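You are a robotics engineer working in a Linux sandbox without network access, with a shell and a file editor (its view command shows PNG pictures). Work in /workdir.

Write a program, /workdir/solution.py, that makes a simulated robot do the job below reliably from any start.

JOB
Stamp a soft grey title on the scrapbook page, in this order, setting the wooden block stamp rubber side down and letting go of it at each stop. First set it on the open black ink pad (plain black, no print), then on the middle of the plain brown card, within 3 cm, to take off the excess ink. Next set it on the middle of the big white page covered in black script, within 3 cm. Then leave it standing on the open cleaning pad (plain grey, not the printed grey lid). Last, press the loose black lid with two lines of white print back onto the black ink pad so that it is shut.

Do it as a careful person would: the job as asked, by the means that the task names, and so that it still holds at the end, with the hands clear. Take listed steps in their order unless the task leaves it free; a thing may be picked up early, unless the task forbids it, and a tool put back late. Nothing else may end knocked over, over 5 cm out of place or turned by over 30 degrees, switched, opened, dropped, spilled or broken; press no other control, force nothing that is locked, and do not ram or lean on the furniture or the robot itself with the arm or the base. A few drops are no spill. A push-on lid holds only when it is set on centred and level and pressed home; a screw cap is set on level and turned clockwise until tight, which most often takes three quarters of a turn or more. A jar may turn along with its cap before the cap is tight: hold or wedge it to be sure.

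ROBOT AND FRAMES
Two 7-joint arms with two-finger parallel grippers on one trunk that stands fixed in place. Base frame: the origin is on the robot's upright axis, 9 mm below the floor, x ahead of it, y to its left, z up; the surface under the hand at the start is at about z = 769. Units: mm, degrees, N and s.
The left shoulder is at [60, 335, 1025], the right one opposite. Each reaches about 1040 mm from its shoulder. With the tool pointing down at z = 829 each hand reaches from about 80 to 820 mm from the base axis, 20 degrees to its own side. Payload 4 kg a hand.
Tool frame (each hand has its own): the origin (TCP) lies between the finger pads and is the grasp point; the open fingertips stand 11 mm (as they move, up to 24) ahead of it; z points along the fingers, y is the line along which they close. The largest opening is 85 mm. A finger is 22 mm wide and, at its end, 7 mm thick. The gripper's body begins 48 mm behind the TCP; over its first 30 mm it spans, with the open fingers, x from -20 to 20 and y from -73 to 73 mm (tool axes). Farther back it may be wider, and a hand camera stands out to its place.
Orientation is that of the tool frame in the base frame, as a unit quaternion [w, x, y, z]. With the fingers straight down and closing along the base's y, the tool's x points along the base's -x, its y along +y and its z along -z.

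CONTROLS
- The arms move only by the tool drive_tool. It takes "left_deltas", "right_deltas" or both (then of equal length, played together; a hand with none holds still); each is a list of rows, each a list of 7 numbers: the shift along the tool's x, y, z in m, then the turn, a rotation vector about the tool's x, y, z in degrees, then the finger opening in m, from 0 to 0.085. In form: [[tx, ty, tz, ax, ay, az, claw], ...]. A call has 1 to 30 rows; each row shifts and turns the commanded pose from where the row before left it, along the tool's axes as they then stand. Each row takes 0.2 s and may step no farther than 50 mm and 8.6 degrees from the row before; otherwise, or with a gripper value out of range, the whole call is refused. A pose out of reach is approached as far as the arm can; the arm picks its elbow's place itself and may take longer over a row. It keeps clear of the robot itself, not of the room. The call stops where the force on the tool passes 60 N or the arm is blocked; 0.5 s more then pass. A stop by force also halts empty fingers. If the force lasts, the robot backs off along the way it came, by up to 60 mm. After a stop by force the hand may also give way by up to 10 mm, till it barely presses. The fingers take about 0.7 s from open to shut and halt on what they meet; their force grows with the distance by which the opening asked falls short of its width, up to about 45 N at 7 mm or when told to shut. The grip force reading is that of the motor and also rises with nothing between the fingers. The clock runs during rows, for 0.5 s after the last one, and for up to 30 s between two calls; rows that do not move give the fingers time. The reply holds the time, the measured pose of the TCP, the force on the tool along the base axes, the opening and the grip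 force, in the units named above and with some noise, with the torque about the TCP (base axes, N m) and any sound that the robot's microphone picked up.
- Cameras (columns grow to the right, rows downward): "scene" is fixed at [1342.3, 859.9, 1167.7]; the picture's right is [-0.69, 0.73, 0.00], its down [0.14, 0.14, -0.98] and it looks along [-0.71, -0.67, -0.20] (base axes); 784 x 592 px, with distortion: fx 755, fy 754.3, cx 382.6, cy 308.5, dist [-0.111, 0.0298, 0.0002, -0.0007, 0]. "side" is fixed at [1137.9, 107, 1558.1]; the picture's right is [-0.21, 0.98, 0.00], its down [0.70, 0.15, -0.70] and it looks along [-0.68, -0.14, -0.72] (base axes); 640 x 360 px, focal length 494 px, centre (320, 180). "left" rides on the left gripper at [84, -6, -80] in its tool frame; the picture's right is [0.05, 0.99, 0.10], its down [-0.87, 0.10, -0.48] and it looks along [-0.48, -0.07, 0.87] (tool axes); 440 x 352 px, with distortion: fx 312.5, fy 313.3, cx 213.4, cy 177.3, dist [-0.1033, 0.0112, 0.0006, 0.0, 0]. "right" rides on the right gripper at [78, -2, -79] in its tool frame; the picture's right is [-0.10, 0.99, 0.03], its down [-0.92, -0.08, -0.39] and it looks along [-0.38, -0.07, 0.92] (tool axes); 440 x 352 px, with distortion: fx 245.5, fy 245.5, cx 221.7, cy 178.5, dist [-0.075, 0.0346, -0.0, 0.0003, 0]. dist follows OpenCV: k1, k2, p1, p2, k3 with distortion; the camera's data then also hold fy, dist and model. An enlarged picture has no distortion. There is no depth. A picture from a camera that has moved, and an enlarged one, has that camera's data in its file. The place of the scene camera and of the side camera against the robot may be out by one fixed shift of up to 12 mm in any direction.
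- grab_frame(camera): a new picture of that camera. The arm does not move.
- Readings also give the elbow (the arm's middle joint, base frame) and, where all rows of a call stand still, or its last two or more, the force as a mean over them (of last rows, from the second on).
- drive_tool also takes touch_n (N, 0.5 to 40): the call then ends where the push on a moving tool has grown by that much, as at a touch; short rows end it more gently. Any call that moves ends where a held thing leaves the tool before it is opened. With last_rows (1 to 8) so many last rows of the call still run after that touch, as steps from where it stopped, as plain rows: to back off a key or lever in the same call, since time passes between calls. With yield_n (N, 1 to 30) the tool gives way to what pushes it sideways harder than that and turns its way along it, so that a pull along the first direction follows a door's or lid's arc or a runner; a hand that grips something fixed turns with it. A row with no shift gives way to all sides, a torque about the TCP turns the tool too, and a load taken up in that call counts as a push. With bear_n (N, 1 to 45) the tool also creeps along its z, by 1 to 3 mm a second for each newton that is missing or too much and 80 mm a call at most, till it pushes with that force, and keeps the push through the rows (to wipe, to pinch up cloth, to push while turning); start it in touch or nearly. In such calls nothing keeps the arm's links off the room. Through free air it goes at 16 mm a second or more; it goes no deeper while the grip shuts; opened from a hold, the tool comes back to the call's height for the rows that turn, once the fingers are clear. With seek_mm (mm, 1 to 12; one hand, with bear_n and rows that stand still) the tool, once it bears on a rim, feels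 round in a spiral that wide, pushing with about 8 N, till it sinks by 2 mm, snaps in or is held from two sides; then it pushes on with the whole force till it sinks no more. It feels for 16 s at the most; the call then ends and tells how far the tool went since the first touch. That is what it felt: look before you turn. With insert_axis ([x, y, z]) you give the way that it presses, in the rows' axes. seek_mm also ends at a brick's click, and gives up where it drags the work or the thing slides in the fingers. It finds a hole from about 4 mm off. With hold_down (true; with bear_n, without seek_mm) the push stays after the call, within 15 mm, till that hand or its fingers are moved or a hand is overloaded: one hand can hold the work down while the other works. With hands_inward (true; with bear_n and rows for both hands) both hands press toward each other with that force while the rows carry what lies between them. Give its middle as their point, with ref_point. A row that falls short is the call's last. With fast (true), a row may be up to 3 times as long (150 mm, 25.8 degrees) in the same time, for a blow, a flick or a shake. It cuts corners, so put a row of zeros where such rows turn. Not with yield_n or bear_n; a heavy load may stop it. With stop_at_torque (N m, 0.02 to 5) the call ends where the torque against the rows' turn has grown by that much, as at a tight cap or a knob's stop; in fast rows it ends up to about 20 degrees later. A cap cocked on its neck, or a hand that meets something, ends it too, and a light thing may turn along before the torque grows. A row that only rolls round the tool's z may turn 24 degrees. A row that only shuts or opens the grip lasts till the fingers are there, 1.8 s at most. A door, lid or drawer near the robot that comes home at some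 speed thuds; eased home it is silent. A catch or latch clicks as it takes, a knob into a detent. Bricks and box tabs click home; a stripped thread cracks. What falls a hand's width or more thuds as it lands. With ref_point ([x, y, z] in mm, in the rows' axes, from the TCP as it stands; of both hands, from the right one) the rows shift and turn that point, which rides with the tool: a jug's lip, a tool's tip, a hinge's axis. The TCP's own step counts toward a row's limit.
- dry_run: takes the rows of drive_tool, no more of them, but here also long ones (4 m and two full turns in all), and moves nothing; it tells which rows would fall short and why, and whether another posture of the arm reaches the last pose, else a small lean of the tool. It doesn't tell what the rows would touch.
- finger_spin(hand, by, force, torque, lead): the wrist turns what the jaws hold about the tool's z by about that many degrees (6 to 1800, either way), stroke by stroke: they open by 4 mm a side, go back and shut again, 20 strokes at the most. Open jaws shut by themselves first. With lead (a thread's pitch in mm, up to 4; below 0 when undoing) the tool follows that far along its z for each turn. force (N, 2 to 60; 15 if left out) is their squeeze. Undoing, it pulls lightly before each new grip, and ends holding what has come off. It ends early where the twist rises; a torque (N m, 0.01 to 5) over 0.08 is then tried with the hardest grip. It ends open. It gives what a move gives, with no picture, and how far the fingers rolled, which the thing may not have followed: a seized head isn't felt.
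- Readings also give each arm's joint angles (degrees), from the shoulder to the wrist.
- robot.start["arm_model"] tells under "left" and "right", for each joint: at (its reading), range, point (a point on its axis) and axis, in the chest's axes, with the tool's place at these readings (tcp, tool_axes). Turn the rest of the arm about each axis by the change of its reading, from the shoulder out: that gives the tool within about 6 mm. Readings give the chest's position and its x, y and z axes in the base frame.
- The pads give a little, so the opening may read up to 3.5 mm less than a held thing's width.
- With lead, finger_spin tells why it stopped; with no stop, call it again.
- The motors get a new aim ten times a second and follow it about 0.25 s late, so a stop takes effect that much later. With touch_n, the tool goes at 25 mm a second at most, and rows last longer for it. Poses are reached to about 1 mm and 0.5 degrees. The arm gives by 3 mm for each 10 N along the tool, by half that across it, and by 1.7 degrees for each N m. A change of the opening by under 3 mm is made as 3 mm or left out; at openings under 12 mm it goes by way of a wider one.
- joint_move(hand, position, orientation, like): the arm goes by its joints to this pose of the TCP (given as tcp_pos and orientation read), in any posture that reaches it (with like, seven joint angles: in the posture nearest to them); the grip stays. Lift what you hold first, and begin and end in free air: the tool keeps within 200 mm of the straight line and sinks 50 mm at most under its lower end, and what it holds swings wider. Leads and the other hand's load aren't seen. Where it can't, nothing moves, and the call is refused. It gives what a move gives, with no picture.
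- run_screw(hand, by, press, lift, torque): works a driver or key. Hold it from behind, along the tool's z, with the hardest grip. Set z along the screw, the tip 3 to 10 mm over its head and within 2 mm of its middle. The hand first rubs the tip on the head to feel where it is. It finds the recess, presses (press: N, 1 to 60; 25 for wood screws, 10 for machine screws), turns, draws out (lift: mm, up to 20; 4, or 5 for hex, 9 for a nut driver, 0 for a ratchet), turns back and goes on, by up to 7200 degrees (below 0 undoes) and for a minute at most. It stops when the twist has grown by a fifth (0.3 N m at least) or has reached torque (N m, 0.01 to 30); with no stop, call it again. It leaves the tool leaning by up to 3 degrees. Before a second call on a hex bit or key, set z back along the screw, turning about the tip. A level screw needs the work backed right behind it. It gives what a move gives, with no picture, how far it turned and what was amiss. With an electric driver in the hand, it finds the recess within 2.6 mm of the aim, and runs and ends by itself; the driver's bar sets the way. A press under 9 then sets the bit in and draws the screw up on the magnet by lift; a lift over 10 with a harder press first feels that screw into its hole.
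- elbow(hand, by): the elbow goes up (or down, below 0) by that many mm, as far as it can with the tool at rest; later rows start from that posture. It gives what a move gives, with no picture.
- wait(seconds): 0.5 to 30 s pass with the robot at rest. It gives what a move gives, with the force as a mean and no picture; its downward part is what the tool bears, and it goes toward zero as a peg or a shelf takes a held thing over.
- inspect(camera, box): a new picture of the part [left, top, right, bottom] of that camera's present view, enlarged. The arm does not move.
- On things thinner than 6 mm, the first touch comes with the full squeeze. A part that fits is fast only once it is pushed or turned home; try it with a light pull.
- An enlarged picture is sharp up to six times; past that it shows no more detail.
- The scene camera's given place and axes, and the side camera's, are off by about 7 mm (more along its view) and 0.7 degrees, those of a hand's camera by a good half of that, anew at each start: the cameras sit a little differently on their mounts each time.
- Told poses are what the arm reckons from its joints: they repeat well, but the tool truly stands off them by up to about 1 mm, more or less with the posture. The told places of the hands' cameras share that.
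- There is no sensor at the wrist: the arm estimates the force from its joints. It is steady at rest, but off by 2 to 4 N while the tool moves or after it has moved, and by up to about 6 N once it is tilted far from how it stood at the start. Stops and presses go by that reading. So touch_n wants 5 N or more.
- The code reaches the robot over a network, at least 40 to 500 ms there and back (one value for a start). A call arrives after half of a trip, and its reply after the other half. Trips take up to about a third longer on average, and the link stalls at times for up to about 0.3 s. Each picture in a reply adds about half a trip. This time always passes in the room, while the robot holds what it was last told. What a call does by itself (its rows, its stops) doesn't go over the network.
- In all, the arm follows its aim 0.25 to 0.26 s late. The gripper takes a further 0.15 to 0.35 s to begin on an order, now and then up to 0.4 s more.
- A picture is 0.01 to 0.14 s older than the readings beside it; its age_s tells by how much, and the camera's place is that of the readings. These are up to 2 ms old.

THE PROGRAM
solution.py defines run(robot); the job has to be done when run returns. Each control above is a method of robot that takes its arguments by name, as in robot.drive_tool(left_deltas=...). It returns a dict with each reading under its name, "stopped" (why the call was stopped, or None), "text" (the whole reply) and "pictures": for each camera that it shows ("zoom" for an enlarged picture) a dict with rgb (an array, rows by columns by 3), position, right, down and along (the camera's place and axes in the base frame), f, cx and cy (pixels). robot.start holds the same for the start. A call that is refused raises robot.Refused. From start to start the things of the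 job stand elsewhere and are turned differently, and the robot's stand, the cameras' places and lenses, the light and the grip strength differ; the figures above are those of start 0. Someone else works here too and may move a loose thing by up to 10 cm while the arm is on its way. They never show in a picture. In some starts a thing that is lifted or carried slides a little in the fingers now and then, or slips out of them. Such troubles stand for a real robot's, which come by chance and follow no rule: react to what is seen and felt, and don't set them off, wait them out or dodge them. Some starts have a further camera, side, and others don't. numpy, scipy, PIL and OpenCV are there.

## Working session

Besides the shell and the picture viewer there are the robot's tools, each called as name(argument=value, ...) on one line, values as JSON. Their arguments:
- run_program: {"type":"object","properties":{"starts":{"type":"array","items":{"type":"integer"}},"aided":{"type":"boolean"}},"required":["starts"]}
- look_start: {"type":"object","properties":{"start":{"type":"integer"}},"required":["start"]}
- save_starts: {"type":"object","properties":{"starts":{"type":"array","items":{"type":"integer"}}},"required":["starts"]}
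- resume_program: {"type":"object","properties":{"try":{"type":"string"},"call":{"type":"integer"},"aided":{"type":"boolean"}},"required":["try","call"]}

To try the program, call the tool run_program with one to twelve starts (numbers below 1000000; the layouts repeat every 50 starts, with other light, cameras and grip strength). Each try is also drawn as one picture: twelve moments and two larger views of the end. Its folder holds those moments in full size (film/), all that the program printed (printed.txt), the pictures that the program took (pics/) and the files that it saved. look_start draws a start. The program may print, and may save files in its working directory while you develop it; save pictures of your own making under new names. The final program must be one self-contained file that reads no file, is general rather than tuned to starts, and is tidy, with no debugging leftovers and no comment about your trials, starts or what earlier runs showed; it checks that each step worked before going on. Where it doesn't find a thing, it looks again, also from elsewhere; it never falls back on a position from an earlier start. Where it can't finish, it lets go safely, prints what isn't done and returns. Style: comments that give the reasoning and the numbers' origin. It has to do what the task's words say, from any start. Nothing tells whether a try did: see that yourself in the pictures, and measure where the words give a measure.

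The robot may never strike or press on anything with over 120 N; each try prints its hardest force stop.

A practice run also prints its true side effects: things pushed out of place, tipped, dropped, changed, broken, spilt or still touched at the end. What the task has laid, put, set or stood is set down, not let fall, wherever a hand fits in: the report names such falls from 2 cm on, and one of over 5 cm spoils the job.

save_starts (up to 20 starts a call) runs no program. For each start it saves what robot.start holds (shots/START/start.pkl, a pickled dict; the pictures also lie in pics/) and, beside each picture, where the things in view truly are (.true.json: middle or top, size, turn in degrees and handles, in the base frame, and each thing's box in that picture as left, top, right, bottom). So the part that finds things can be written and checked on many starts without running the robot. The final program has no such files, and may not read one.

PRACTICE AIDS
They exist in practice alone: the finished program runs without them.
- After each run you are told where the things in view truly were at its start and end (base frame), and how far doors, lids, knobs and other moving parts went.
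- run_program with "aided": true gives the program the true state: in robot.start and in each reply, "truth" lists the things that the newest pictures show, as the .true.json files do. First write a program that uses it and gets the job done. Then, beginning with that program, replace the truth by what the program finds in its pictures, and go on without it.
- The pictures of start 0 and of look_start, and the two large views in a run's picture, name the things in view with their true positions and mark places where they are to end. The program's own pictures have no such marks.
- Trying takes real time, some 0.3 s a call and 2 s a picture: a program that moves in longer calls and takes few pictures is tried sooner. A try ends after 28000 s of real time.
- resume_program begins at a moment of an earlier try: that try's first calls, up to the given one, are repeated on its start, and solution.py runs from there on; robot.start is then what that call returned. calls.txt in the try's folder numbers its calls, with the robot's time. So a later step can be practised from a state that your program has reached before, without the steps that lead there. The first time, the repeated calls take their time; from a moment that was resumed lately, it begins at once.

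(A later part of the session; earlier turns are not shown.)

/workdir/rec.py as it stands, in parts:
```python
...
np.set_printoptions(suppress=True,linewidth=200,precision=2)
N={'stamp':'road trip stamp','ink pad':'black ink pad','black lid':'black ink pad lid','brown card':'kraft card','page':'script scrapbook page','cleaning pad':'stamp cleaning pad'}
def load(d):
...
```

```bash
cd /workdir && grep -Ev "^    [0-9]|^SEARCH|^OUTLINE" runs/012_start1/log.txt | cut -c1-170 | sed -n '14,90p'
```

```text
PLAN stamp>ink pad 0.2 right q0 lean 19
REFINE   #38 0.99
SEE stamp True #38 [585.36  20.16 791.7 ] ((17.2), (26.0), (0.0)) ERR [ 0.36  0.16 -0.3 ] yaw 0.2 tilt 0.0/0
      MOVED road trip stamp [585.0, 20.0, 779.0] -163.0 -> [585.0, 20.0, 782.0] -163.0 0
      MOVED road trip stamp [585.0, 20.0, 782.0] -163.0 -> [584.0, 20.0, 810.0] -163.0 0
      MOVED road trip stamp [584.0, 20.0, 810.0] -163.0 -> [696.0, -84.0, 810.0] -121.0 0
SPOT   #39 [(0.81, [729.0, -30.0, 778.0])]
SEE ink pad True #40 [729.75 -30.01 777.7 ] ((58.7), (12.0), (0.0)) ERR [ 0.75 -0.01 -0.3 ] yaw -0.3 tilt 0.0/0
REFINE   #42 0.93
SEAT_IN_HAND #42 [1.53 0.   7.52] d [ 0.42 -0.4  -3.13] [-0.86 -0.67  0.01] ERR [ 0.32 -0.74 -0.51] yaw -0.4 tilt 0.9/0
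      MOVED road trip stamp [696.0, -84.0, 810.0] -121.0 -> [729.0, -30.0, 803.0] -121.0 1
REFINE   #44 0.94
SEAT_IN_HAND #44 [1.72 0.22 7.73] d [0.19 0.22 0.21] [ 0.06 -0.19  0.17] ERR [ 0.68 -0.37 -0.62] yaw -0.4 tilt 0.5/1
      MOVED road trip stamp [729.0, -30.0, 803.0] -121.0 -> [729.0, -29.0, 796.0] -121.0 1
      MOVED road trip stamp [729.0, -29.0, 796.0] -121.0 -> [729.0, -29.0, 793.0] -121.0 1
      MOVED road trip stamp [729.0, -29.0, 793.0] -121.0 -> [729.0, -29.0, 790.0] -122.0 0
REFINE   #46 0.99
SEE stamp True #46 [729.9  -29.36 803.7 ] ((57.8), (38.0), (0.0)) ERR [ 0.9  -0.36  0.7 ] yaw -0.2 tilt 0.0/0
PRINT Done: setting the stamp on the ink pad.
PLAN stamp>brown card 0.2 right q0 lean 19
REFINE   #48 0.99
SEE stamp True #48 [729.81 -29.42 803.7 ] ((57.8), (38.0), (0.0)) ERR [ 0.81 -0.42  0.7 ] yaw -0.2 tilt 0.0/0
      MOVED road trip stamp [729.0, -29.0, 790.0] -122.0 -> [729.0, -29.0, 794.0] -123.0 0
      MOVED road trip stamp [729.0, -29.0, 794.0] -123.0 -> [729.0, -29.0, 810.0] -123.0 0
      MOVED road trip stamp [729.0, -29.0, 810.0] -123.0 -> [573.0, -231.0, 811.0] -145.0 1
      MOVED road trip stamp [573.0, -231.0, 811.0] -145.0 -> [523.0, -482.0, 810.0] -168.0 0
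SPOT   #49 [(0.49, [599.0, -467.0, 766.0])]
SEE brown card True #50 [ 599.64 -466.13  765.7 ] ((2.4), (0.0), (0.0)) ERR [ 0.64 -0.13 -0.3 ] yaw 0.0 tilt 0.0/None
REFINE   #52 0.94
SEAT_IN_HAND #52 [1.95 0.18 7.75] d [ 0.46  0.36 -2.62] [ 0.3  -0.13  0.75] ERR [ 0.9  -0.46 -0.09] yaw -0.3 tilt 0.5/0
      MOVED road trip stamp [523.0, -482.0, 810.0] -168.0 -> [599.0, -466.0, 791.0] -167.0 1
REFINE   #54 0.93
SEAT_IN_HAND #54 [2.29 0.16 7.55] d [ 0.34 -0.02 -0.2 ] [-0.14  0.12 -0.1 ] ERR [0.72 0.13 0.06] yaw -0.7 tilt 0.5/1
      MOVED road trip stamp [599.0, -466.0, 791.0] -167.0 -> [599.0, -466.0, 784.0] -167.0 0
      MOVED road trip stamp [599.0, -466.0, 784.0] -167.0 -> [599.0, -466.0, 780.0] -167.0 0
REFINE   #56 0.99
SEE stamp True #56 [ 600.04 -466.29  791.7 ] ((12.6), (26.0), (0.0)) ERR [ 1.04 -0.29 -0.3 ] yaw -0.4 tilt 0.0/0
SPOT   #57 [(0.55, [599.0, -466.0, 766.0])]
SEE brown card True #58 [ 599.68 -465.91  765.7 ] ((2.6), (0.0), (0.0)) ERR [ 0.68  0.09 -0.3 ] yaw 0.0 tilt 0.0/None
PRINT Done: setting the stamp on the brown card.
PLAN stamp>page 0.1 right q0 lean 19
REFINE   #60 0.99
SEE stamp True #60 [ 600.12 -466.3   791.7 ] ((12.6), (26.0), (0.0)) ERR [ 1.12 -0.3  -0.3 ] yaw -0.4 tilt 0.0/0
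      MOVED road trip stamp [599.0, -466.0, 779.0] -167.0 -> [599.0, -466.0, 782.0] -167.0 1
      MOVED road trip stamp [599.0, -466.0, 782.0] -167.0 -> [599.0, -467.0, 809.0] -167.0 1
      MOVED road trip stamp [599.0, -467.0, 809.0] -167.0 -> [594.0, -260.0, 809.0] -170.0 0
SEE page True #61 [ 670.43 -248.11  765.7 ] ((0.0), (0.0), (0.0)) ERR [ 0.43 -0.11 -0.3 ] yaw 0.0 tilt 0.0/None
REFINE   #63 0.92
SEAT_IN_HAND #63 [1.65 0.66 7.51] d [ 0.48  0.44 -2.75] [0.37 0.28 0.22] ERR [ 0.65 -0.44  0.03] yaw 0.1 tilt 0.2/0
      MOVED road trip stamp [594.0, -260.0, 809.0] -170.0 -> [670.0, -249.0, 791.0] -170.0 0
REFINE   #65 0.91
SEAT_IN_HAND #65 [1.64 0.31 7.68] d [-0.   -0.35  0.17] [-0.03  0.01 -0.01] ERR [ 0.54  0.23 -0.53] yaw -0.3 tilt 0.3/0
      MOVED road trip stamp [670.0, -249.0, 791.0] -170.0 -> [669.0, -248.0, 785.0] -170.0 0
      MOVED road trip stamp [669.0, -248.0, 785.0] -170.0 -> [670.0, -248.0, 781.0] -170.0 0
      MOVED road trip stamp [670.0, -248.0, 781.0] -170.0 -> [670.0, -248.0, 779.0] -170.0 0
REFINE   #67 0.99
SEE stamp True #67 [ 670.7  -247.78  791.7 ] ((10.2), (26.0), (0.0)) ERR [ 0.7   0.22 -0.3 ] yaw 0.2 tilt 0.0/0
SEE page True #68 [ 670.11 -247.96  765.7 ] ((0.0), (0.0), (0.0)) ERR [ 0.11  0.04 -0.3 ] yaw 0.0 tilt 0.0/None
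PRINT Done: setting the stamp on the page.
PLAN stamp>cleaning pad 0.7 right q0 lean 19
REFINE   #70 0.99
SEE stamp True #70 [ 670.91 -247.76  791.7 ] ((10.1), (26.0), (0.0)) ERR [ 0.91  0.24 -0.3 ] yaw 0.1 tilt 0.0/0
      MOVED road trip stamp [670.0, -248.0, 779.0] -170.0 -> [670.0, -248.0, 782.0] -170.0 0
      MOVED road trip stamp [670.0, -248.0, 782.0] -170.0 -> [670.0, -247.0, 810.0] -170.0 0
      MOVED road trip stamp [670.0, -247.0, 810.0] -170.0 -> [752.0, -239.0, 810.0] 143.0 1
SPOT   #71 [(0.64, [810.0, -282.0, 778.0]), (0.29, [744.0, -296.0, 778.0]), (0.2, [784.0, -307.0, 778.0])]
SEE cleaning pad True #72 [ 809.   -281.78  777.7 ] ((123.3), (12.0), (0.0)) ERR [ 1.   -0.78 -0.3 ] yaw 0.3 tilt 0.0/0
REFINE   #74 0.93
SEAT_IN_HAND #74 [2.27 0.4  6.22] d [ 1.17  0.3  -3.36] [0.54 0.31 0.94] ERR [ 0.82 -0.16 -0.3 ] yaw 0.0 tilt 0.8/1
      MOVED road trip stamp [752.0, -239.0, 811.0] 143.0 -> [808.0, -281.0, 802.0] 143.0 1
REFINE   #76 0.93
SEAT_IN_HAND #76 [2.05 0.03 6.48] d [-0.22 -0.37  0.27] [-0.23 -0.15 -0.13] ERR [ 0.5  -0.73 -0.08] yaw 0.1 tilt 0.1/1
      MOVED road trip stamp [808.0, -281.0, 802.0] 143.0 -> [809.0, -281.0, 796.0] 144.0 1
      MOVED road trip stamp [809.0, -281.0, 796.0] 144.0 -> [809.0, -282.0, 793.0] 144.0 1
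      MOVED road trip stamp [809.0, -282.0, 793.0] 144.0 -> [809.0, -282.0, 791.0] 144.0 0
REFINE   #78 0.99
SEE stamp True #78 [ 809.15 -282.18  803.7 ] ((-36.3), (38.0), (0.0)) ERR [ 0.15 -0.18 -0.3 ] yaw -0.3 tilt 0.0/0
```

```bash
cd /workdir && awk '/Done: setting the stamp on the clean/{f=1} f' runs/012_start1/log.txt | grep -Ev "^SEARCH" | sed -E 's/ q \[[^]]*\]//; s/black ink //; s/\.0([],])/\1/g' | cut -c1-190 | sed -n '2,52p'; echo ...;  awk '/Done: setting the stamp on the clean/{f=1} f' runs/012_start1/log.txt | grep -E "LID_GAP|snap|PRINT|since the first" | cut -c1-260 | tail -24
```

```text
LID_GAP inf
PLAN black lid>ink pad 3.4 right q3 lean 34
    190 277.4 d right 12 [777.1, -17.9, 896.8] 0 34 F [-0.6, 0.8, 0] w 85.3   
    191 278.6 d right 3 [775.6, -18.7, 895.2] -1 34 F [-0.7, 1, 0.1] w 84.8   
REFINE   #80 0.92
SEE black lid True #80 [833.23  -7.37 773.7 ] ((89.5), (8.0), (0.0)) ERR [ 1.23  0.63 -0.3 ] yaw -0.5 tilt 0.0/0
    194 282.1 d right 5 [831.8, -8, 873.8] -1 34 F [0.2, -0.1, -0.9] w 85.3   
    195 284.1 d right 7 [831.9, -6.8, 800.4] -1 34 F [1, 0.3, 0.4] w 84.8   
    196 285.8 d right 6 [832.6, -6.6, 783.7] -1 34 F [0.2, -0.1, 0] w 84.8 ['touch_n']  
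    197 288.4 d right 8 [831.5, -7.1, 784.3] -1 34 F [0.4, 0.6, -0.2] w 79.1 ['touch_n']  
    198 289.4 d right 2 [831.5, -6.9, 784.2] -1 34 F [0.5, 0.7, -0.2] w 79.1   
    199 290.8 d right 4 [832, -6.3, 812.4] -1 34 F [0.1, 1.2, -1.6] w 79.1   
      MOVED pad lid [831, -6, 770] -90.0 -> [832, -6, 798] -90.0 0
    200 293.4 d right 10 [674.5, 2.1, 812.1] -31 34 F [0, -0.4, -0.3] w 79.1   
      MOVED pad lid [832, -6, 798] -90.0 -> [674, 2, 798] -121.0 1
SPOT   #81 [(0.73, [729, -29, 778])]
OUTLINE   #82 [-1.69  0.33  0.  ] -1.15
SEE ink pad True #82 [728.19 -30.12 777.7 ] ((58.8), (12.0), (0.0)) ERR [-0.81 -0.12 -0.3 ] yaw -0.2 tilt 0.0/0
REFINE   #84 0.82
OUTLINE   #84 [ 0.1 -0.1  0. ] 0.00
SEAT_IN_HAND #84 [-5.13 -0.36  8.53] d [-0.72 -0.87 -1.15] [0.03 0.1  0.01] ERR [1.1  0.1  0.16] yaw 0.2 tilt 0.6/1
    205 296.9 d right 8 [727.6, -30.2, 807.9] -31 34 F [-0.1, 0.5, -0.1] w 79.1   
      MOVED pad lid [674, 2, 798] -121.0 -> [727, -30, 793] -121.0 0
    206 298.0 d right 3 [727.6, -30.1, 808.1] -31 34 F [-0.2, 0.5, 0] w 79.1   
    207 299.2 d right 3 [727.6, -30.1, 808] -31 34 F [-0.1, 0.6, 0] w 79.1   
    208 300.4 d right 3 [727.7, -29.5, 806.8] -31 34 F [0.3, 0.4, 0.3] w 79.1   
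REFINE   #86 0.84
OUTLINE   #86 [ 0.1 -0.1 -0. ] 0.00
SEAT_IN_HAND #86 [-5.28  0.26  8.79] d [-0.15  0.62  0.26] [-0.08  0.    0.06] ERR [1.02 0.09 0.56] yaw -0.3 tilt 0.1/0
    211 302.4 d right 3 [727.7, -29.6, 800.9] -31 34 F [1.2, 0.2, 0] w 79.1   
      MOVED pad lid [727, -30, 792] -121.0 -> [727, -30, 787] -121.0 1
    212 305.4 d right 14 [727.8, -30, 795.8] -31 34 F [0.8, -0.2, 0.4] w 79.1 ['touch_n'] stopped in row 12 (right hand): the force on the tool changed by as mu 
      MOVED pad lid [727, -30, 787] -121.0 -> [727, -30, 782] -121.0 0
    213 322.5 d right 3 [727.2, -26.6, 795.8] -32 34 F [-2.4, 0.3, 8.8] w 79.1 ['bear_n', 'seek_mm', 'insert_axis']  {'the right tool went since the first touch': [-0.8, 3.3, -0.2]}
      MOVED pad [730, -29, 772] 59.0 -> [731, -26, 772] 58.0 0
      MOVED pad lid [727, -30, 782] -121.0 -> [727, -27, 782] -122.0 0
    214 324.5 d right 3 [726.9, -26.7, 795.8] -32 34 F [-0.5, 1, 0.1] w 85.3   
      MOVED pad lid [727, -27, 782] -122.0 -> [726, -26, 781] -121.0 7
    215 326.9 d right 9 [727.4, -27.2, 888.6] -31 34 F [1, 1.8, -1.2] w 85.3   
    216 328.1 d right 3 [726.7, -26.8, 895.6] -32 34 F [-0.2, 1.9, -0.4] w 85.3   
    217 329.5 d right 4 [675.7, -11.5, 896.3] -32 34 F [-0.1, 1.9, -0.5] w 85.3   
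REFINE   #88 0.86
SEE black lid True #88 [726.7  -26.47 785.56] ((58.4), (19.9), (7.0)) ERR [ 0.7  -0.47  0.56] yaw -0.6 tilt 7.0/7
LID_GAP inf
PRINT black lid onto ink pad: it didn't sink over the felt; looking again
    220 333.8 d right 9 [674.9, -11, 995.5] -32 34 F [0, 0.3, -0.9] w 85.3   
    221 337.2 d right 14 [700.2, -57, 995.9] 25 25 F [0.1, 0.8, -1.3] w 85.3   
REFINE   #90 0.80
SEE black lid True #90 [726.45 -26.3  785.8 ] ((58.4), (20.1), (6.5)) ERR [ 0.45 -0.3   0.8 ] yaw -0.6 tilt 6.5/7
LID_GAP inf
PLAN black lid>ink pad 1.0 left q3 lean 19
...
PRINT black lid onto ink pad: it didn't sink over the felt; looking again
LID_GAP inf
    292 464.3 d left 3 [728.1, -25.1, 795.2] -31 21 F [-0.6, -1.2, 7.1] w 79.1 q [24 61 -9 57 10 42 -3] ['bear_n', 'seek_mm', 'insert_axis']  {'the left tool went since the first touch': [0.6, 3.5, -0.2]}
LID_GAP inf
PRINT black lid onto ink pad: it didn't sink over the felt; looking again
LID_GAP inf
    332 539.9 d right 3 [727.0, -27.2, 798.4] 61 19 F [1.3, -2.3, 7.1] w 55.1 q [  2  71 -53  54  46  57  20] ['bear_n', 'seek_mm', 'insert_axis']  {'the right tool went since the first touch': [-2.3, -1.5, -2.9]}
LID_GAP 2.84
LID_GAP 2.80
PRINT black lid onto ink pad: it didn't go home; looking again
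LID_GAP 3.02
LID_GAP 3.02
LID_GAP 2.77
PRINT black lid onto ink pad: it didn't go home; looking again
LID_GAP 3.08
LID_GAP 3.08
LID_GAP 2.94
PRINT black lid onto ink pad: it didn't go home; looking again
LID_GAP 3.04
LID_GAP 3.04
    413 678.3 d right 5 [738.3, -21.6, 806.1] 25 14 F [2.0, 1.4, 27.3] w 0.0 q [ 13  68 -38  45  40  62 -16]   {'heard': 'snap', 'stops so far': 3}
LID_GAP 0.53
PRINT Done: shutting the ink pad.
PRINT Done: checking that the stamp still stands on the cleaning pad.
```

```bash
cd /workdir && cat main.py
```

```text
"""Ink a block stamp, blot it, stamp the page, leave it on the cleaning pad, shut the ink pad.

Both hand cameras survey the table and are calibrated on the script page, which also gives
the table's height. Things are told apart by size, colour and print. Each is looked at again
just before it is taken or something is set on it, and each step is checked by camera.
Units are mm, degrees and N, in the base frame unless said otherwise.
"""
from collections import Counter, namedtuple
from dataclasses import dataclass
from itertools import product

import cv2
import numpy as np
from scipy.ndimage import gaussian_filter1d
from scipy.optimize import least_squares
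from scipy.signal import find_peaks
from scipy.spatial.transform import Rotation

UP = np.array([0.0, 0.0, 1.0])
TABLE_ABOUT = 769   # from the robot's description; good to 1 cm, so only a first guess
OPEN = 85           # the largest opening
TOUCH = 6           # N; the force estimate is off by up to 4 N while the arm moves
CLOSE = 130         # TCP height for close looks: the fingertips pass over a mug of 10 cm
WIDE = 230          # TCP height for searching: over everything, and shows 15 cm all round
SURVEY = 290        # TCP height at which four pictures cover one arm's half of the table
LEVEL = 5           # a tilt that is seen from above counts from here on; less may be noise
TRIES = 8           # for each step; a slip or a moved thing uses up one


class Retry(Exception):
    """This try of a step failed; look again and start the step over."""


class GiveUp(Exception):
    """The job can't be finished."""


# ---------------------------------------------------------------- geometry

def wrap(angle, period=360):
    return (angle + period / 2) % period - period / 2


def rotation(vector):
    return Rotation.from_rotvec(vector, degrees=True).as_matrix()


def rotation_vector(matrix):
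    return Rotation.from_matrix(matrix).as_rotvec(degrees=True)


def turn(yaw):
    return rotation(UP * yaw)


def heading(vector):
    return np.degrees(np.arctan2(vector[1], vector[0]))


def tilt(axes):
    return np.degrees(np.arccos(min(1, axes[2, 2])))


def apart(a, b):
    """Level distance."""
    return np.linalg.norm((a - b)[..., :2], axis=-1)


def tool_axes(yaw, lean):
    """Fingers down, their tips leaning toward the heading `yaw`, the camera on that side."""
    return turn(yaw) @ rotation([0, -lean, 0]) @ np.diag([1.0, -1.0, -1.0])


def tool_yaw(axes):
    return wrap(heading(axes[:, 1]) + 90)


def fingertip(width):
    """How far the tips stand ahead of the TCP: 57 mm links swing them from 11 to 24 mm."""
    return np.sqrt(57.15 ** 2 - (width / 2 - 5) ** 2) - 32.6


def grid(centre, axes, size, step):
    """Points `step` apart over a rectangle, with its middle in the middle of the array."""
    u, v = np.meshgrid(*(np.arange(-n, n + 1) * step
                         for n in (int(round(side / step / 2)) for side in size[:2])))
    return centre + u[..., None] * axes[:, 0] + v[..., None] * axes[:, 1]


def corners(top, axes, size, margin=0):
    """The corners of a box that is given by the middle of its top face."""
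    x, y = size[0] / 2 + margin, size[1] / 2 + margin
    return top + np.array(list(product((-x, x), (-y, y), (0, -size[2])))) @ axes.T


@dataclass(eq=False)
class Thing:
    """What a thing looks like, and where it was last seen."""
    name: str
    size: tuple              # length, width, height; some percent off does no harm
    tone: tuple = None       # lightness, warmth and tint against white (see TONE)
    spread: tuple = None     # how far light and camera may shift each of these
    least: float = 0         # lowest score of `spot` that counts as seeing it
    lines: int = 0           # lines of print on top
    ink: float = 0           # least log contrast of a line; below 0 for dark print
    top: np.ndarray = None   # middle of its top face
    axes: np.ndarray = None  # x along its length, z out of its top face
    face: object = None      # its print as learned here, by which it is followed

    @property
    def yaw(self):
        return heading(self.axes[:, 0])


# ---------------------------------------------------------------- pictures

# Log RGB to lightness (green), warmth (red over blue) and tint (purple over green).
TONE = np.array([[0, 1, 0], [1, 0, -1], [1, -2, 1]], np.float32)


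class View:
    """A picture of a hand's camera, with the fingers masked out."""

    def __init__(self, hand, picture):
        self.hand, self.picture = hand, picture
        self.rgb = np.asarray(picture["rgb"], np.float32) + 8  # 8 keeps grain out of the logs
        self.grey = np.log(self.rgb.mean(2))
        self.free = np.ones(self.grey.shape, np.float32)
        inner, tip = hand.width / 2, fingertip(hand.width)
        finger = [(14, inner, tip + 3), (14, inner + 11, tip + 3),
                  (14, inner, -30), (14, inner + 22, -30)]
        knuckle = [(20, inner, tip - 38), (20, inner + 28, tip - 38), (20, 0, -50), (20, 75, -50)]
        for part, side in product((finger, knuckle), (-1, 1)):
            points = [(x * face, y * side, z) for x, y, z in part for face in (-1, 1)]
            self.hide(hand.tcp + np.array(points) @ hand.axes.T)

    def camera(self, mount=None):
        """Place and axes of the camera: the told ones, corrected for how it sits."""
        mount = self.hand.mount if mount is None else mount
        told = np.array([self.picture[key] for key in ("right", "down", "along")]).T
        return self.picture["position"] + told @ mount[:3], told @ rotation(mount[3:])

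    def rays(self, points):
        place, axes = self.camera()
        return (points - place) @ axes

    def pixel_size(self, point):
        return max(self.rays(point)[2], 1) / self.picture["f"]

    def project(self, points):
        pic, rays = self.picture, self.rays(points)
        x, y = (rays[..., i] / np.maximum(rays[..., 2], 1) for i in (0, 1))
        k1, k2, p1, p2, k3 = pic.get("dist", np.zeros(5))
        r = np.minimum(x * x + y * y, 2)  # past the corners the lens model would fold back
        radial = 1 + r * (k1 + r * (k2 + r * k3))
        u = x * radial + 2 * p1 * x * y + p2 * (r + 2 * x * x)
        v = y * radial + 2 * p2 * x * y + p1 * (r + 2 * y * y)
        # cx and cy count from the picture's corner, OpenCV from the first pixel's middle.
        return np.stack([pic["cx"] + pic["f"] * u,
                         pic["cy"] + pic.get("fy", pic["f"]) * v], -1) - 0.5

    def hide(self, points):
        pixels = np.clip(self.project(points), -5000, 5000).astype(np.int32)
        cv2.fillConvexPoly(self.free, cv2.convexHull(pixels), 0)

    def sample(self, image, points):
        """The image's values at a grid of points in space, and which of them are in sight."""
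        pixels = self.project(points).astype(np.float32)
        return (cv2.remap(image, pixels, None, cv2.INTER_LINEAR, borderMode=cv2.BORDER_REPLICATE),
                cv2.remap(self.free, pixels, None, cv2.INTER_LINEAR) > 0.99)

    def field(self):
        """Middle and radius of the part of the table that is in the picture."""
        (place, axes), pic, (rows, columns) = self.camera(), self.picture, self.grey.shape
        rays = np.array([((u - pic["cx"]) / pic["f"], (v - pic["cy"]) / pic["f"], 1)
                         for u in (0, columns) for v in (0, rows)]) @ axes.T
        ends = place + rays * (self.hand.table - place[2]) / np.minimum(rays[:, 2:], -0.6)
        middle = np.r_[ends.mean(0)[:2], self.hand.table]
        return middle, min(apart(ends, middle).max(), 500)

    def colours(self):
        """Log RGB against the light table and paper, which takes out exposure and colour cast."""
        pixels = cv2.blur(self.rgb, (3, 3))[self.free > 0]
        whiteness = pixels.min(1)
        low, high = np.percentile(whiteness, [80, 95])  # the top 5 % may be glare
        return np.log(self.rgb / np.median(pixels[(whiteness >= low) & (whiteness <= high)], 0))


def blur(image, sigma):
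    return cv2.GaussianBlur(image, (0, 0), max(sigma, 0.3))


def turned(image, yaw):
    """A square map as seen in axes that are turned by `yaw` about its middle."""
    n = len(image)
    return cv2.warpAffine(image, cv2.getRotationMatrix2D((n // 2, n // 2), yaw, 1), (n, n))


def best_match(image, patch):
    """Correlation of a patch at its best place, and that place from the image's middle."""
    scores = cv2.matchTemplate(image, patch, cv2.TM_CCORR)
    rows, columns = scores.shape
    own = np.square(patch).sum() + 1e-6
    energy = cv2.sqrBoxFilter(image, -1, patch.shape[::-1], anchor=(0, 0), normalize=False)
    scores /= np.sqrt(own * np.maximum(energy[:rows, :columns], own / 5))  # blank matches nothing
    _, score, _, (x, y) = cv2.minMaxLoc(scores)
    if not (0 < x < columns - 1 and 0 < y < rows - 1):
        return 0, np.zeros(3)
    dx, dy = ((a - c) / (2 * (a - 2 * b + c) - 1e-9)  # top of the parabola through three values
              for a, b, c in (scores[y, x - 1:x + 2], scores[y - 1:y + 2, x]))
    return score, np.array([x + dx - columns // 2, y + dy - rows // 2, 0])


def window(image, row, column, half):
    return image[row - half:row + half + 1, column - half:column + half + 1]


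class TableMap:
    """Several views laid onto the table: where there is script, and where clutter."""
    STEP = 2.5

    def __init__(self, views):
        self.middle = np.mean([view.field()[0] for view in views], 0)
        points = grid(self.middle, np.eye(3), (1600, 1600), self.STEP)
        script, self.clutter, count = np.zeros((3, *points.shape[:2]), np.float32)
        for view in views:
            pixel = view.pixel_size(view.field()[0])
            box = (int(18 / pixel) | 1,) * 2  # a little more than a line of script
            tone = blur(view.colours(), 1.2 / pixel) @ TONE.T
            paper = cv2.morphologyEx(tone[..., 0], cv2.MORPH_CLOSE, np.ones(box))
            pale = (paper > -0.9) & (cv2.blur(np.hypot(tone[..., 1], tone[..., 2]), box) < 0.2)
            inked = cv2.blur(np.float32(paper - tone[..., 0] > 0.1), box) > 0.3
            found, seen = view.sample(np.float32(np.dstack([pale & inked, ~pale])), points)
            script += found[..., 0] * seen
            self.clutter = np.maximum(self.clutter, found[..., 1] * seen)
            count += seen
        self.script = np.where(count > 0, script / np.maximum(count, 1), np.float32(0.4))
        self.clutter = cv2.blur(self.clutter, (int(90 / self.STEP),) * 2)  # a wrist's width

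    def clutter_at(self, points):
        n = len(self.clutter)
        index = np.clip((points - self.middle) / self.STEP + n // 2, 0, n - 1).astype(int)
        return self.clutter[index[..., 1], index[..., 0]]

    def find(self, page):
        """Put the page on the square with the most script in it and the least around it."""
        n, side = len(self.script), int(page.size[0] / self.STEP) | 1
        around, best = side + 16, (0,)
        for yaw in range(-45, 45, 3):
            image = turned(self.script, yaw)
            inner, outer = (cv2.boxFilter(image, -1, (k, k), normalize=False)
                            for k in (side, around))
            _, score, _, (x, y) = cv2.minMaxLoc(
                inner / side ** 2 - 0.5 * (outer - inner) / (around ** 2 - side ** 2))
            best = max(best, (score, yaw, x - n // 2, y - n // 2))
        if best[0] < page.least:
            return False
        page.axes = turn(best[1])
        page.top = self.middle + page.axes @ [*best[2:], 0] * self.STEP
        return True


def fit_mount(hand, views, middle):
    """Find how the camera sits and how high the table is: only with both right does the
    script land on the same place of the table in all views. True if it then does."""
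    step, half = 0.8, 22  # patches of 36 mm hold parts of two or three lines
    for reach in (25, 5, 4):  # at first 20 mm, for 1 cm of height and the mount's error
        points = grid(np.r_[middle[:2], hand.table], np.eye(3), (400, 400), step)
        flat = [view.sample(view.grey, points) for view in views]
        (first, first_seen), *others = [(blur(g, 1) - blur(g, 6), seen) for g, seen in flat]
        pairs = []
        for view, (image, seen) in zip(views[1:], others):
            matches = []
            for at in product(range(50, len(points) - 50, 25), repeat=2):
                patch = window(first, *at, half)
                if window(seen & first_seen, *at, half).all() and np.median(abs(patch)) > 0.03:
                    score, shift = best_match(window(image, *at, half + reach), patch)
                    if score > 0.7:
                        matches.append((points[at], points[at] + shift * step))
            if len(matches) >= 10:
                here, there = np.swapaxes(matches, 0, 1)
                pairs.append((view, views[0].rays(here), view.rays(there)))
        if len(pairs) < 5:
            return False

        def land(view, rays, x):
            place, axes = view.camera(x[:6])
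            rays = rays @ axes.T
            return (place + rays * (x[6] - place[2]) / rays[:, 2:])[:, :2].ravel()

        def gaps(x):  # the last two terms hold the mount near its stated 4 mm and 0.4 degrees
            return np.concatenate([land(views[0], a, x) - land(view, b, x) for view, a, b in pairs]
                                  + [x[:3] / 8, x[3:6] / 0.8])

        fit = least_squares(gaps, np.r_[hand.mount, hand.table], f_scale=0.5,
                            loss="soft_l1" if reach > 5 else "cauchy")
        hand.mount, hand.table = fit.x[:6], fit.x[6]
    return np.median(abs(fit.fun)) < 0.6 and abs(hand.table - TABLE_ABOUT) < 35


def spot(view, things):
    """For each thing, the places in the view that look like it: (score, top, axes), best first.

    The score is the strength of a rectangle's four edges times how well its inside has the
    thing's colour. A hidden part counts as a weak edge and as a middling colour.
    """
    step = 2.0
    middle, radius = view.field()
    camera = view.camera()[0]
    points = grid(middle, np.eye(3), (2 * radius, 2 * radius), step)
    image, seen = view.sample(blur(view.colours(), 0.4 * step / view.pixel_size(middle)), points)
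    n, likeness, scale = len(image), {}, {}
    for thing in things:
        scale[thing] = 1 / (1 - thing.size[2] / (camera - middle)[2])  # a raised top looks larger
        off = np.square((image @ TONE.T - thing.tone) / thing.spread)
        like = np.where(seen, np.exp(-0.5 * np.square(off).sum(2)), 0.4)
        if thing.top is not None:  # where it is known to lie, the arm's shadow may change its colour
            local = (camera + (points - camera) / scale[thing] - thing.top) @ thing.axes
            like = np.maximum(like, 0.8 * (2 * abs(local) < thing.size)[..., :2].all(2))
        likeness[thing] = np.float32(like)
    seen = cv2.erode(np.uint8(seen), np.ones((3, 3)))
    across, along = np.array([-0.5, -0.5, 0, 0.5, 0.5]), np.ones(7) / 7
< truncated lines 324-853 >
... wrap(thing.yaw + 90 * quarter), lean)
            if np.isfinite(cost):
                cost += self.way_to_set(hand, thing, target, quarter, lean)[0]
                # The stamp sits best by its long sides; the lid, crosswise, hides the least.
                cost += 1.5 * (quarter % 2 == (thing is self.stamp))
                cost += ((lean - 20) / 18) ** 2 + apart(hand.tcp, thing.top) / 600
                plans.append(Plan(cost + 2 * failed[hand, quarter], hand, quarter, lean))
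        plans = [plan for plan in plans if np.isfinite(plan.cost)]
        if not plans:
            raise GiveUp(f"no arm reaches both the {thing.name} and the {target.name}")
        return min(plans, key=lambda plan: plan.cost)

    # ------------------------------------------------------------ moving things

    def approach(self, thing, target, failed):
        """Bring a hand over the thing and look; plan anew if it no longer lies as it did."""
        for _ in range(4):
            plan = self.plan(thing, target, failed)
            hand, top, yaw = self.use(plan.hand), thing.top, thing.yaw
            axes = tool_axes(yaw + 90 * plan.quarter, plan.lean)
            hand.rise(CLOSE)
            hand.go(hand.viewpoint(top, CLOSE, axes), axes)
            self.check(hand, thing)
            if apart(thing.top, top) < 20 and abs(wrap(thing.yaw - yaw)) < 8:
                return plan
        raise Retry(f"the {thing.name} doesn't stay in one place")

    def take(self, thing, plan):
        """Grip the thing where it lies."""
        hand, width = plan.hand, thing.size[1 - plan.quarter % 2]
        base = thing.axes if tilt(thing.axes) > LEVEL else turn(thing.yaw)
        axes = base @ tool_axes(90 * plan.quarter, plan.lean)
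        # The lowest corner of the fingertips goes 6 mm over the stamp's foot, clear of the ink,
        # and 2 mm over the flat lid's; the part of the pads that grips is then at the middle.
        over = 6 if thing is self.stamp else 2
        corner = axes @ [-10, 0, fingertip(width)]
        pads = axes @ ([0, 0, fingertip(width) - 9] if thing is self.stamp
                       else [-5, 0, fingertip(width) - 3])
        normal = base[:, 2]
        tcp = thing.top - pads + normal * (over - thing.size[2] + (pads - corner) @ normal)
        hand.opening = min(width + 22, OPEN)
        hand.go(tcp + UP * (CLOSE - 40), axes)
        hand.reach(tcp + UP * (thing.size[2] + 8), axes, step=15, within=0.7)
        if hand.lower(tcp[2], 3):
            if hand.tcp[2] > tcp[2] + thing.size[2] / 2:
                raise Retry(f"the fingers met something beside the {thing.name}")
            hand.go(hand.tcp + UP * 3)
        # The tips swing forward as they shut. Rising meanwhile keeps them from squeezing the
        # thing down, which would shove light paper out from under it.
        if hand.opening > width + 8:
            hand.open(width + 8)
        hand.opening = width - 8  # 7 mm short of the width gives the full grip
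        lift = 3 if thing is self.stamp else 0.5
        hand.drive(hand.rows(hand.tcp + UP * lift, axes, lift / 7.5, False), touch_n=30)
        hand.drive(hand.still(2))
        if abs(hand.width - width) > 4:
            raise Retry(f"the fingers missed the {thing.name}")
        hand.holds = hand.width

    def seat_in_hand(self, hand, thing, seat):
        """The held thing's top and axes in the tool's frame, seen anew: it may have slid."""
        top, axes = hand.tcp + hand.axes @ seat[0], hand.axes @ seat[1]
        view = hand.zoom(hand.look(), corners(top, axes, thing.size, 7))
        _, top, axes = thing.face.search(view, top, axes, 10, (-4, 0, 4))
        score, top, axes = thing.face.refine(view, top, axes)
        if score < 0.45:
            return seat
        if thing is self.lid:  # in the air it has no shadow beside it, so its edges show best
            top, axes = outline(view, top, axes, thing.size, 1, reach=1.5)
        return hand.axes.T @ (top - hand.tcp), hand.axes.T @ axes

    def detour(self, start, end):
        """A point to pass on the way, so that a thing which slipped would land on nothing that
        tips it, nor on the page's middle before its turn."""
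        shun = [thing.top for thing in self.blocks + [self.page]
                if min(apart(thing.top, start), apart(thing.top, end)) > 90]
        aside = np.cross(UP, end - start) / max(apart(start, end), 1)

        def cost(offset):
            via = (start + end) / 2 + aside * offset
            path = np.r_[np.linspace(start, via, 15), np.linspace(via, end, 15)]
            return abs(offset) / 5 + sum(max(80 - apart(path, point).min(), 0) for point in shun)

        offset = min(range(-100, 101, 20), key=cost)
        return [(start + end) / 2 + aside * offset] if offset else []

    def carry(self, thing, target, plan, seat):
        """Carry the thing low up to the target and see that anew. Gives the heading to set it by."""
        hand = plan.hand
        # Its foot passes 28 mm over the table: over the shut pads' 15 mm, yet a short way to fall.
        # The lid goes over the stamp on its pad too, where that stands near the way.
        way = np.linspace(thing.top, target.top, 20)
        foot = 48 if thing is self.lid and apart(way, self.stamp.top).min() < 150 else 28
        height = foot + thing.size[2] - (hand.axes @ seat[0])[2]
        hand.rise(height)
        # It may have been moved by 10 cm; a picture from here shows about 8 cm to each side.
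        offsets = [(0, 0), (-70, 0), (-40, 70), (50, 50), (50, -50), (-40, -70)]
        missed = 0
        for _ in range(len(offsets) + 3):
            cost, yaw = self.way_to_set(hand, thing, target, plan.quarter, plan.lean)
            if not np.isfinite(cost) or missed == len(offsets):
                break
            axes, before = tool_axes(yaw, plan.lean), (target.top, target.yaw)
            tcp = (self.lookout(hand, thing, target, seat, axes, height)
                   + turn(yaw) @ [*offsets[missed], 0])
            for via in self.detour(hand.tcp, tcp):
                hand.go(via, tool_axes((yaw + tool_yaw(hand.axes)) / 2, plan.lean), step=20)
            hand.go(tcp, axes, step=20)
            thing.top, thing.axes = hand.tcp + hand.axes @ seat[0], hand.axes @ seat[1]
            if not self.see(hand, target, cover=thing):
                missed += 1
            elif missed or apart(target.top, before[0]) > 12 or abs(wrap(target.yaw - before[1], 180)) > 6:
                missed = 0
            else:
                return yaw + wrap(target.yaw - before[1], 180)
        raise Retry(f"the {target.name} isn't where it was")

    @staticmethod
    def lookout(hand, thing, target, seat, axes, height):
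        """The TCP from which the camera sees the target just past the held thing."""
        ahead = turn(tool_yaw(axes))[:, 0]
        eye = axes @ hand.eye
        held = corners(axes @ seat[0], axes @ seat[1], thing.size) - eye
        hidden = (eye + held * (target.size[2] - height - eye[2]) / held[:, 2:]) @ ahead
        depth = min(np.ptp(corners(target.top, target.axes, target.size) @ ahead) / 2, 50)
        return np.r_[(target.top - ahead * (hidden.max() + depth + 8))[:2], hand.table + height]

    def set_down(self, thing, target, plan, seat, yaw):
        """Bring the thing level over the target's middle, and down onto it."""
        hand, level = plan.hand, turn(yaw - 90 * plan.quarter)
        top = target.top + UP * thing.size[2]
        for gap in (12, 5):
            seat = self.seat_in_hand(hand, thing, seat)
            axes = level @ seat[1].T
            tcp = top - axes @ seat[0]
            hand.reach(tcp + UP * gap, axes, step=12, within=0.25 if thing is self.lid else 1)
        thing.top, thing.axes = top, level
        if thing is self.stamp:
            # Let go a hair over it: pressed down in the grip, the stamp would shove the paper.
            if hand.lower(tcp[2] + 1.8):
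                hand.go(hand.tcp + UP * 2)
            return
        # Centred, the lid sinks about 4 mm over the felt; else it is felt into place.
        hand.lower(tcp[2] - 9, 1)
        if hand.tcp[2] > tcp[2] - 2:
            hand.drive(hand.still(3), bear_n=8, seek_mm=3, insert_axis=(-hand.axes[2]).tolist())

    @staticmethod
    def let_go(hand):
        hand.holds = None
        hand.open(hand.width + 22)
        hand.rise(CLOSE)

    def move(self, thing, target, failed):
        """Take the thing, set it on the target, let go and look at it there."""
        plan = self.approach(thing, target, failed)
        hand = plan.hand
        failed[hand, plan.quarter] += 1  # should there be another try, prefer another grip
        self.take(thing, plan)
        source = hand.tcp, hand.axes, thing.top, thing.axes
        seat = hand.axes.T @ (thing.top - hand.tcp), hand.axes.T @ thing.axes
        try:
            self.set_down(thing, target, plan, seat, self.carry(thing, target, plan, seat))
        except Retry:
            if hand.holds:  # put it back, to search with an empty hand
                tcp, axes, thing.top, thing.axes = source
                hand.rise(tcp[2] - hand.table + 25)
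                hand.go(np.r_[tcp[:2], hand.tcp[2]], axes, step=20)
                hand.lower(tcp[2], 3)
                self.let_go(hand)
            raise
        self.let_go(hand)
        self.check(hand, thing)
        return hand

    def free_hands(self):
        """Set down what is still held, open the fingers and lift them clear."""
        for hand in self.hands:
            if hand.holds:
                hand.holds = None
                hand.lower(hand.table, 2)
            if hand.tcp[2] < hand.table + CLOSE - 10:
                self.let_go(hand)
            hand.opening = OPEN

    def persist(self, attempt, thing, target):
        """Try a step until its check passes, finding both things anew after each failure."""
        failed, trouble = Counter(), None
        for _ in range(TRIES):
            try:
                return attempt(target, failed)
            except Retry as retry:
                trouble = str(retry)
            print(f"{thing.name} onto {target.name}: {trouble}; looking again")
            # What slipped lies a little way back from where the hand stopped.
            here = min((hand.tcp for hand in self.hands), key=lambda tcp: tcp[2])
            back = (thing.top - here) * min(1, 60 / max(apart(thing.top, here), 1))
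            self.free_hands()
            self.search(thing, here + back)
            if apart(thing.top, target.top) > 70:  # else the thing hides it
                self.search(target)
        raise GiveUp(trouble)

    # ------------------------------------------------------------ the steps

    def stands_on(self, hand, target):
        """Whether the stamp, just seen, is upright on the target's middle."""
        stamp = self.stamp
        rests = tilt(stamp.axes) < 10 and abs(stamp.top[2] - stamp.size[2] - target.top[2]) < 5
        # On a pad its height shows that the pad is under it; paper has to be seen.
        if not target.size[2] and not self.see(hand, target, cover=stamp):
            hand.aim(target.top, WIDE)
            if not self.see(hand, target, cover=stamp):
                self.search(target)
        # 12 mm keeps the rubber on the felt; 20 mm is safely within the 3 cm asked for.
        return rests and apart(stamp.top, target.top) < (12 if target.size[2] else 20)

    def try_stamp(self, target, failed):
        if not self.stands_on(self.move(self.stamp, target, failed), target):
            raise Retry("it doesn't stand on the middle")

    def try_keep(self, target, failed):
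        """At the end the stamp must still stand where it was left."""
        hand = self.nearest_hand(self.stamp.top)
        hand.aim(self.stamp.top, CLOSE)
        self.check(hand, self.stamp)
        if not self.stands_on(hand, target):
            self.try_stamp(target, failed)

    def lid_gap(self, hand):
        """How far the lid, just seen, is over its shut height, where it overlaps the pad by 5 mm."""
        if tilt(self.lid.axes) > LEVEL or apart(self.lid.top, self.pad.top) > 15:
            return np.inf
        return abs(self.lid.top[2] - hand.table - (self.pad.size[2] + self.lid.size[2] - 5))

    def press(self, hand):
        """Press the lid's middle with shut fingertips until it snaps."""
        top = self.lid.top
        yaw = heading(top - hand.shoulder)
        lean = min(range(4, 60, 2), key=lambda lean: hand.strain(top + UP * 25, yaw, lean) + lean / 8)
        axes = tool_axes(yaw, lean)
        tcp = top - axes @ [-9, 0, fingertip(0)]  # leaning, the tips touch with their rear corner
        hand.opening = 0
        hand.go(np.r_[tcp[:2], hand.table + CLOSE], axes)
        hand.reach(tcp + UP * 8, axes, step=15, within=1)
        if not hand.lower(tcp[2] - 8, 1):
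            raise Retry("the lid wasn't under the fingers")
        # The arm gives, so each 4 mm adds some 5 N; a push fit takes 45 N at most.
        for _ in range(14):
            pressing = hand.rows(np.r_[tcp[:2], hand.tcp[2] - 4], hand.axes, 1, False)
            if hand.drive(pressing) or "snap" in hand.heard or hand.read("force")[2] > 50:
                break
        hand.rise(CLOSE)

    def try_lid(self, pad, failed):
        hand = self.nearest_hand(pad.top)
        if self.lid_gap(hand) > 3.2:
            hand = self.move(self.lid, pad, failed)
        if self.lid_gap(hand) > 3.2:
            raise Retry("it didn't sink over the felt")
        pad.top = np.r_[self.lid.top[:2], pad.top[2]]
        self.press(hand)
        self.check(hand, self.lid)
        # Unpressed it stands 1.3 mm higher, which is near the camera's limit; the snap is surer.
        if self.lid_gap(hand) > (2 if "snap" in hand.heard else 0.6):
            raise Retry("it didn't go home")

    def run(self):
        steps = [("finding the things", self.get_ready, ())]
        steps += [(f"setting the stamp on the {target.name}", self.persist,
                   (self.try_stamp, self.stamp, target))
                  for target in (self.pad, self.card, self.page, self.cleaner)]
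        steps += [("shutting the ink pad", self.persist, (self.try_lid, self.lid, self.pad)),
                  ("checking that the stamp still stands on the cleaning pad", self.persist,
                   (self.try_keep, self.stamp, self.cleaner))]
        troubles = (GiveUp, Retry, self.robot.Refused)
        for done, (name, step, arguments) in enumerate(steps):
            try:
                step(*arguments)
            except troubles as trouble:
                print(f"Stopped: {trouble}. Not done: {'; '.join(s[0] for s in steps[done:])}.")
                break
            print(f"Done: {name}.")
        for tidy in (self.free_hands, *(hand.rest for hand in self.hands)):
            try:
                tidy()
            except troubles as trouble:
                print(f"A hand may not be clear: {trouble}.")


def run(robot):
    Job(robot).run()
```

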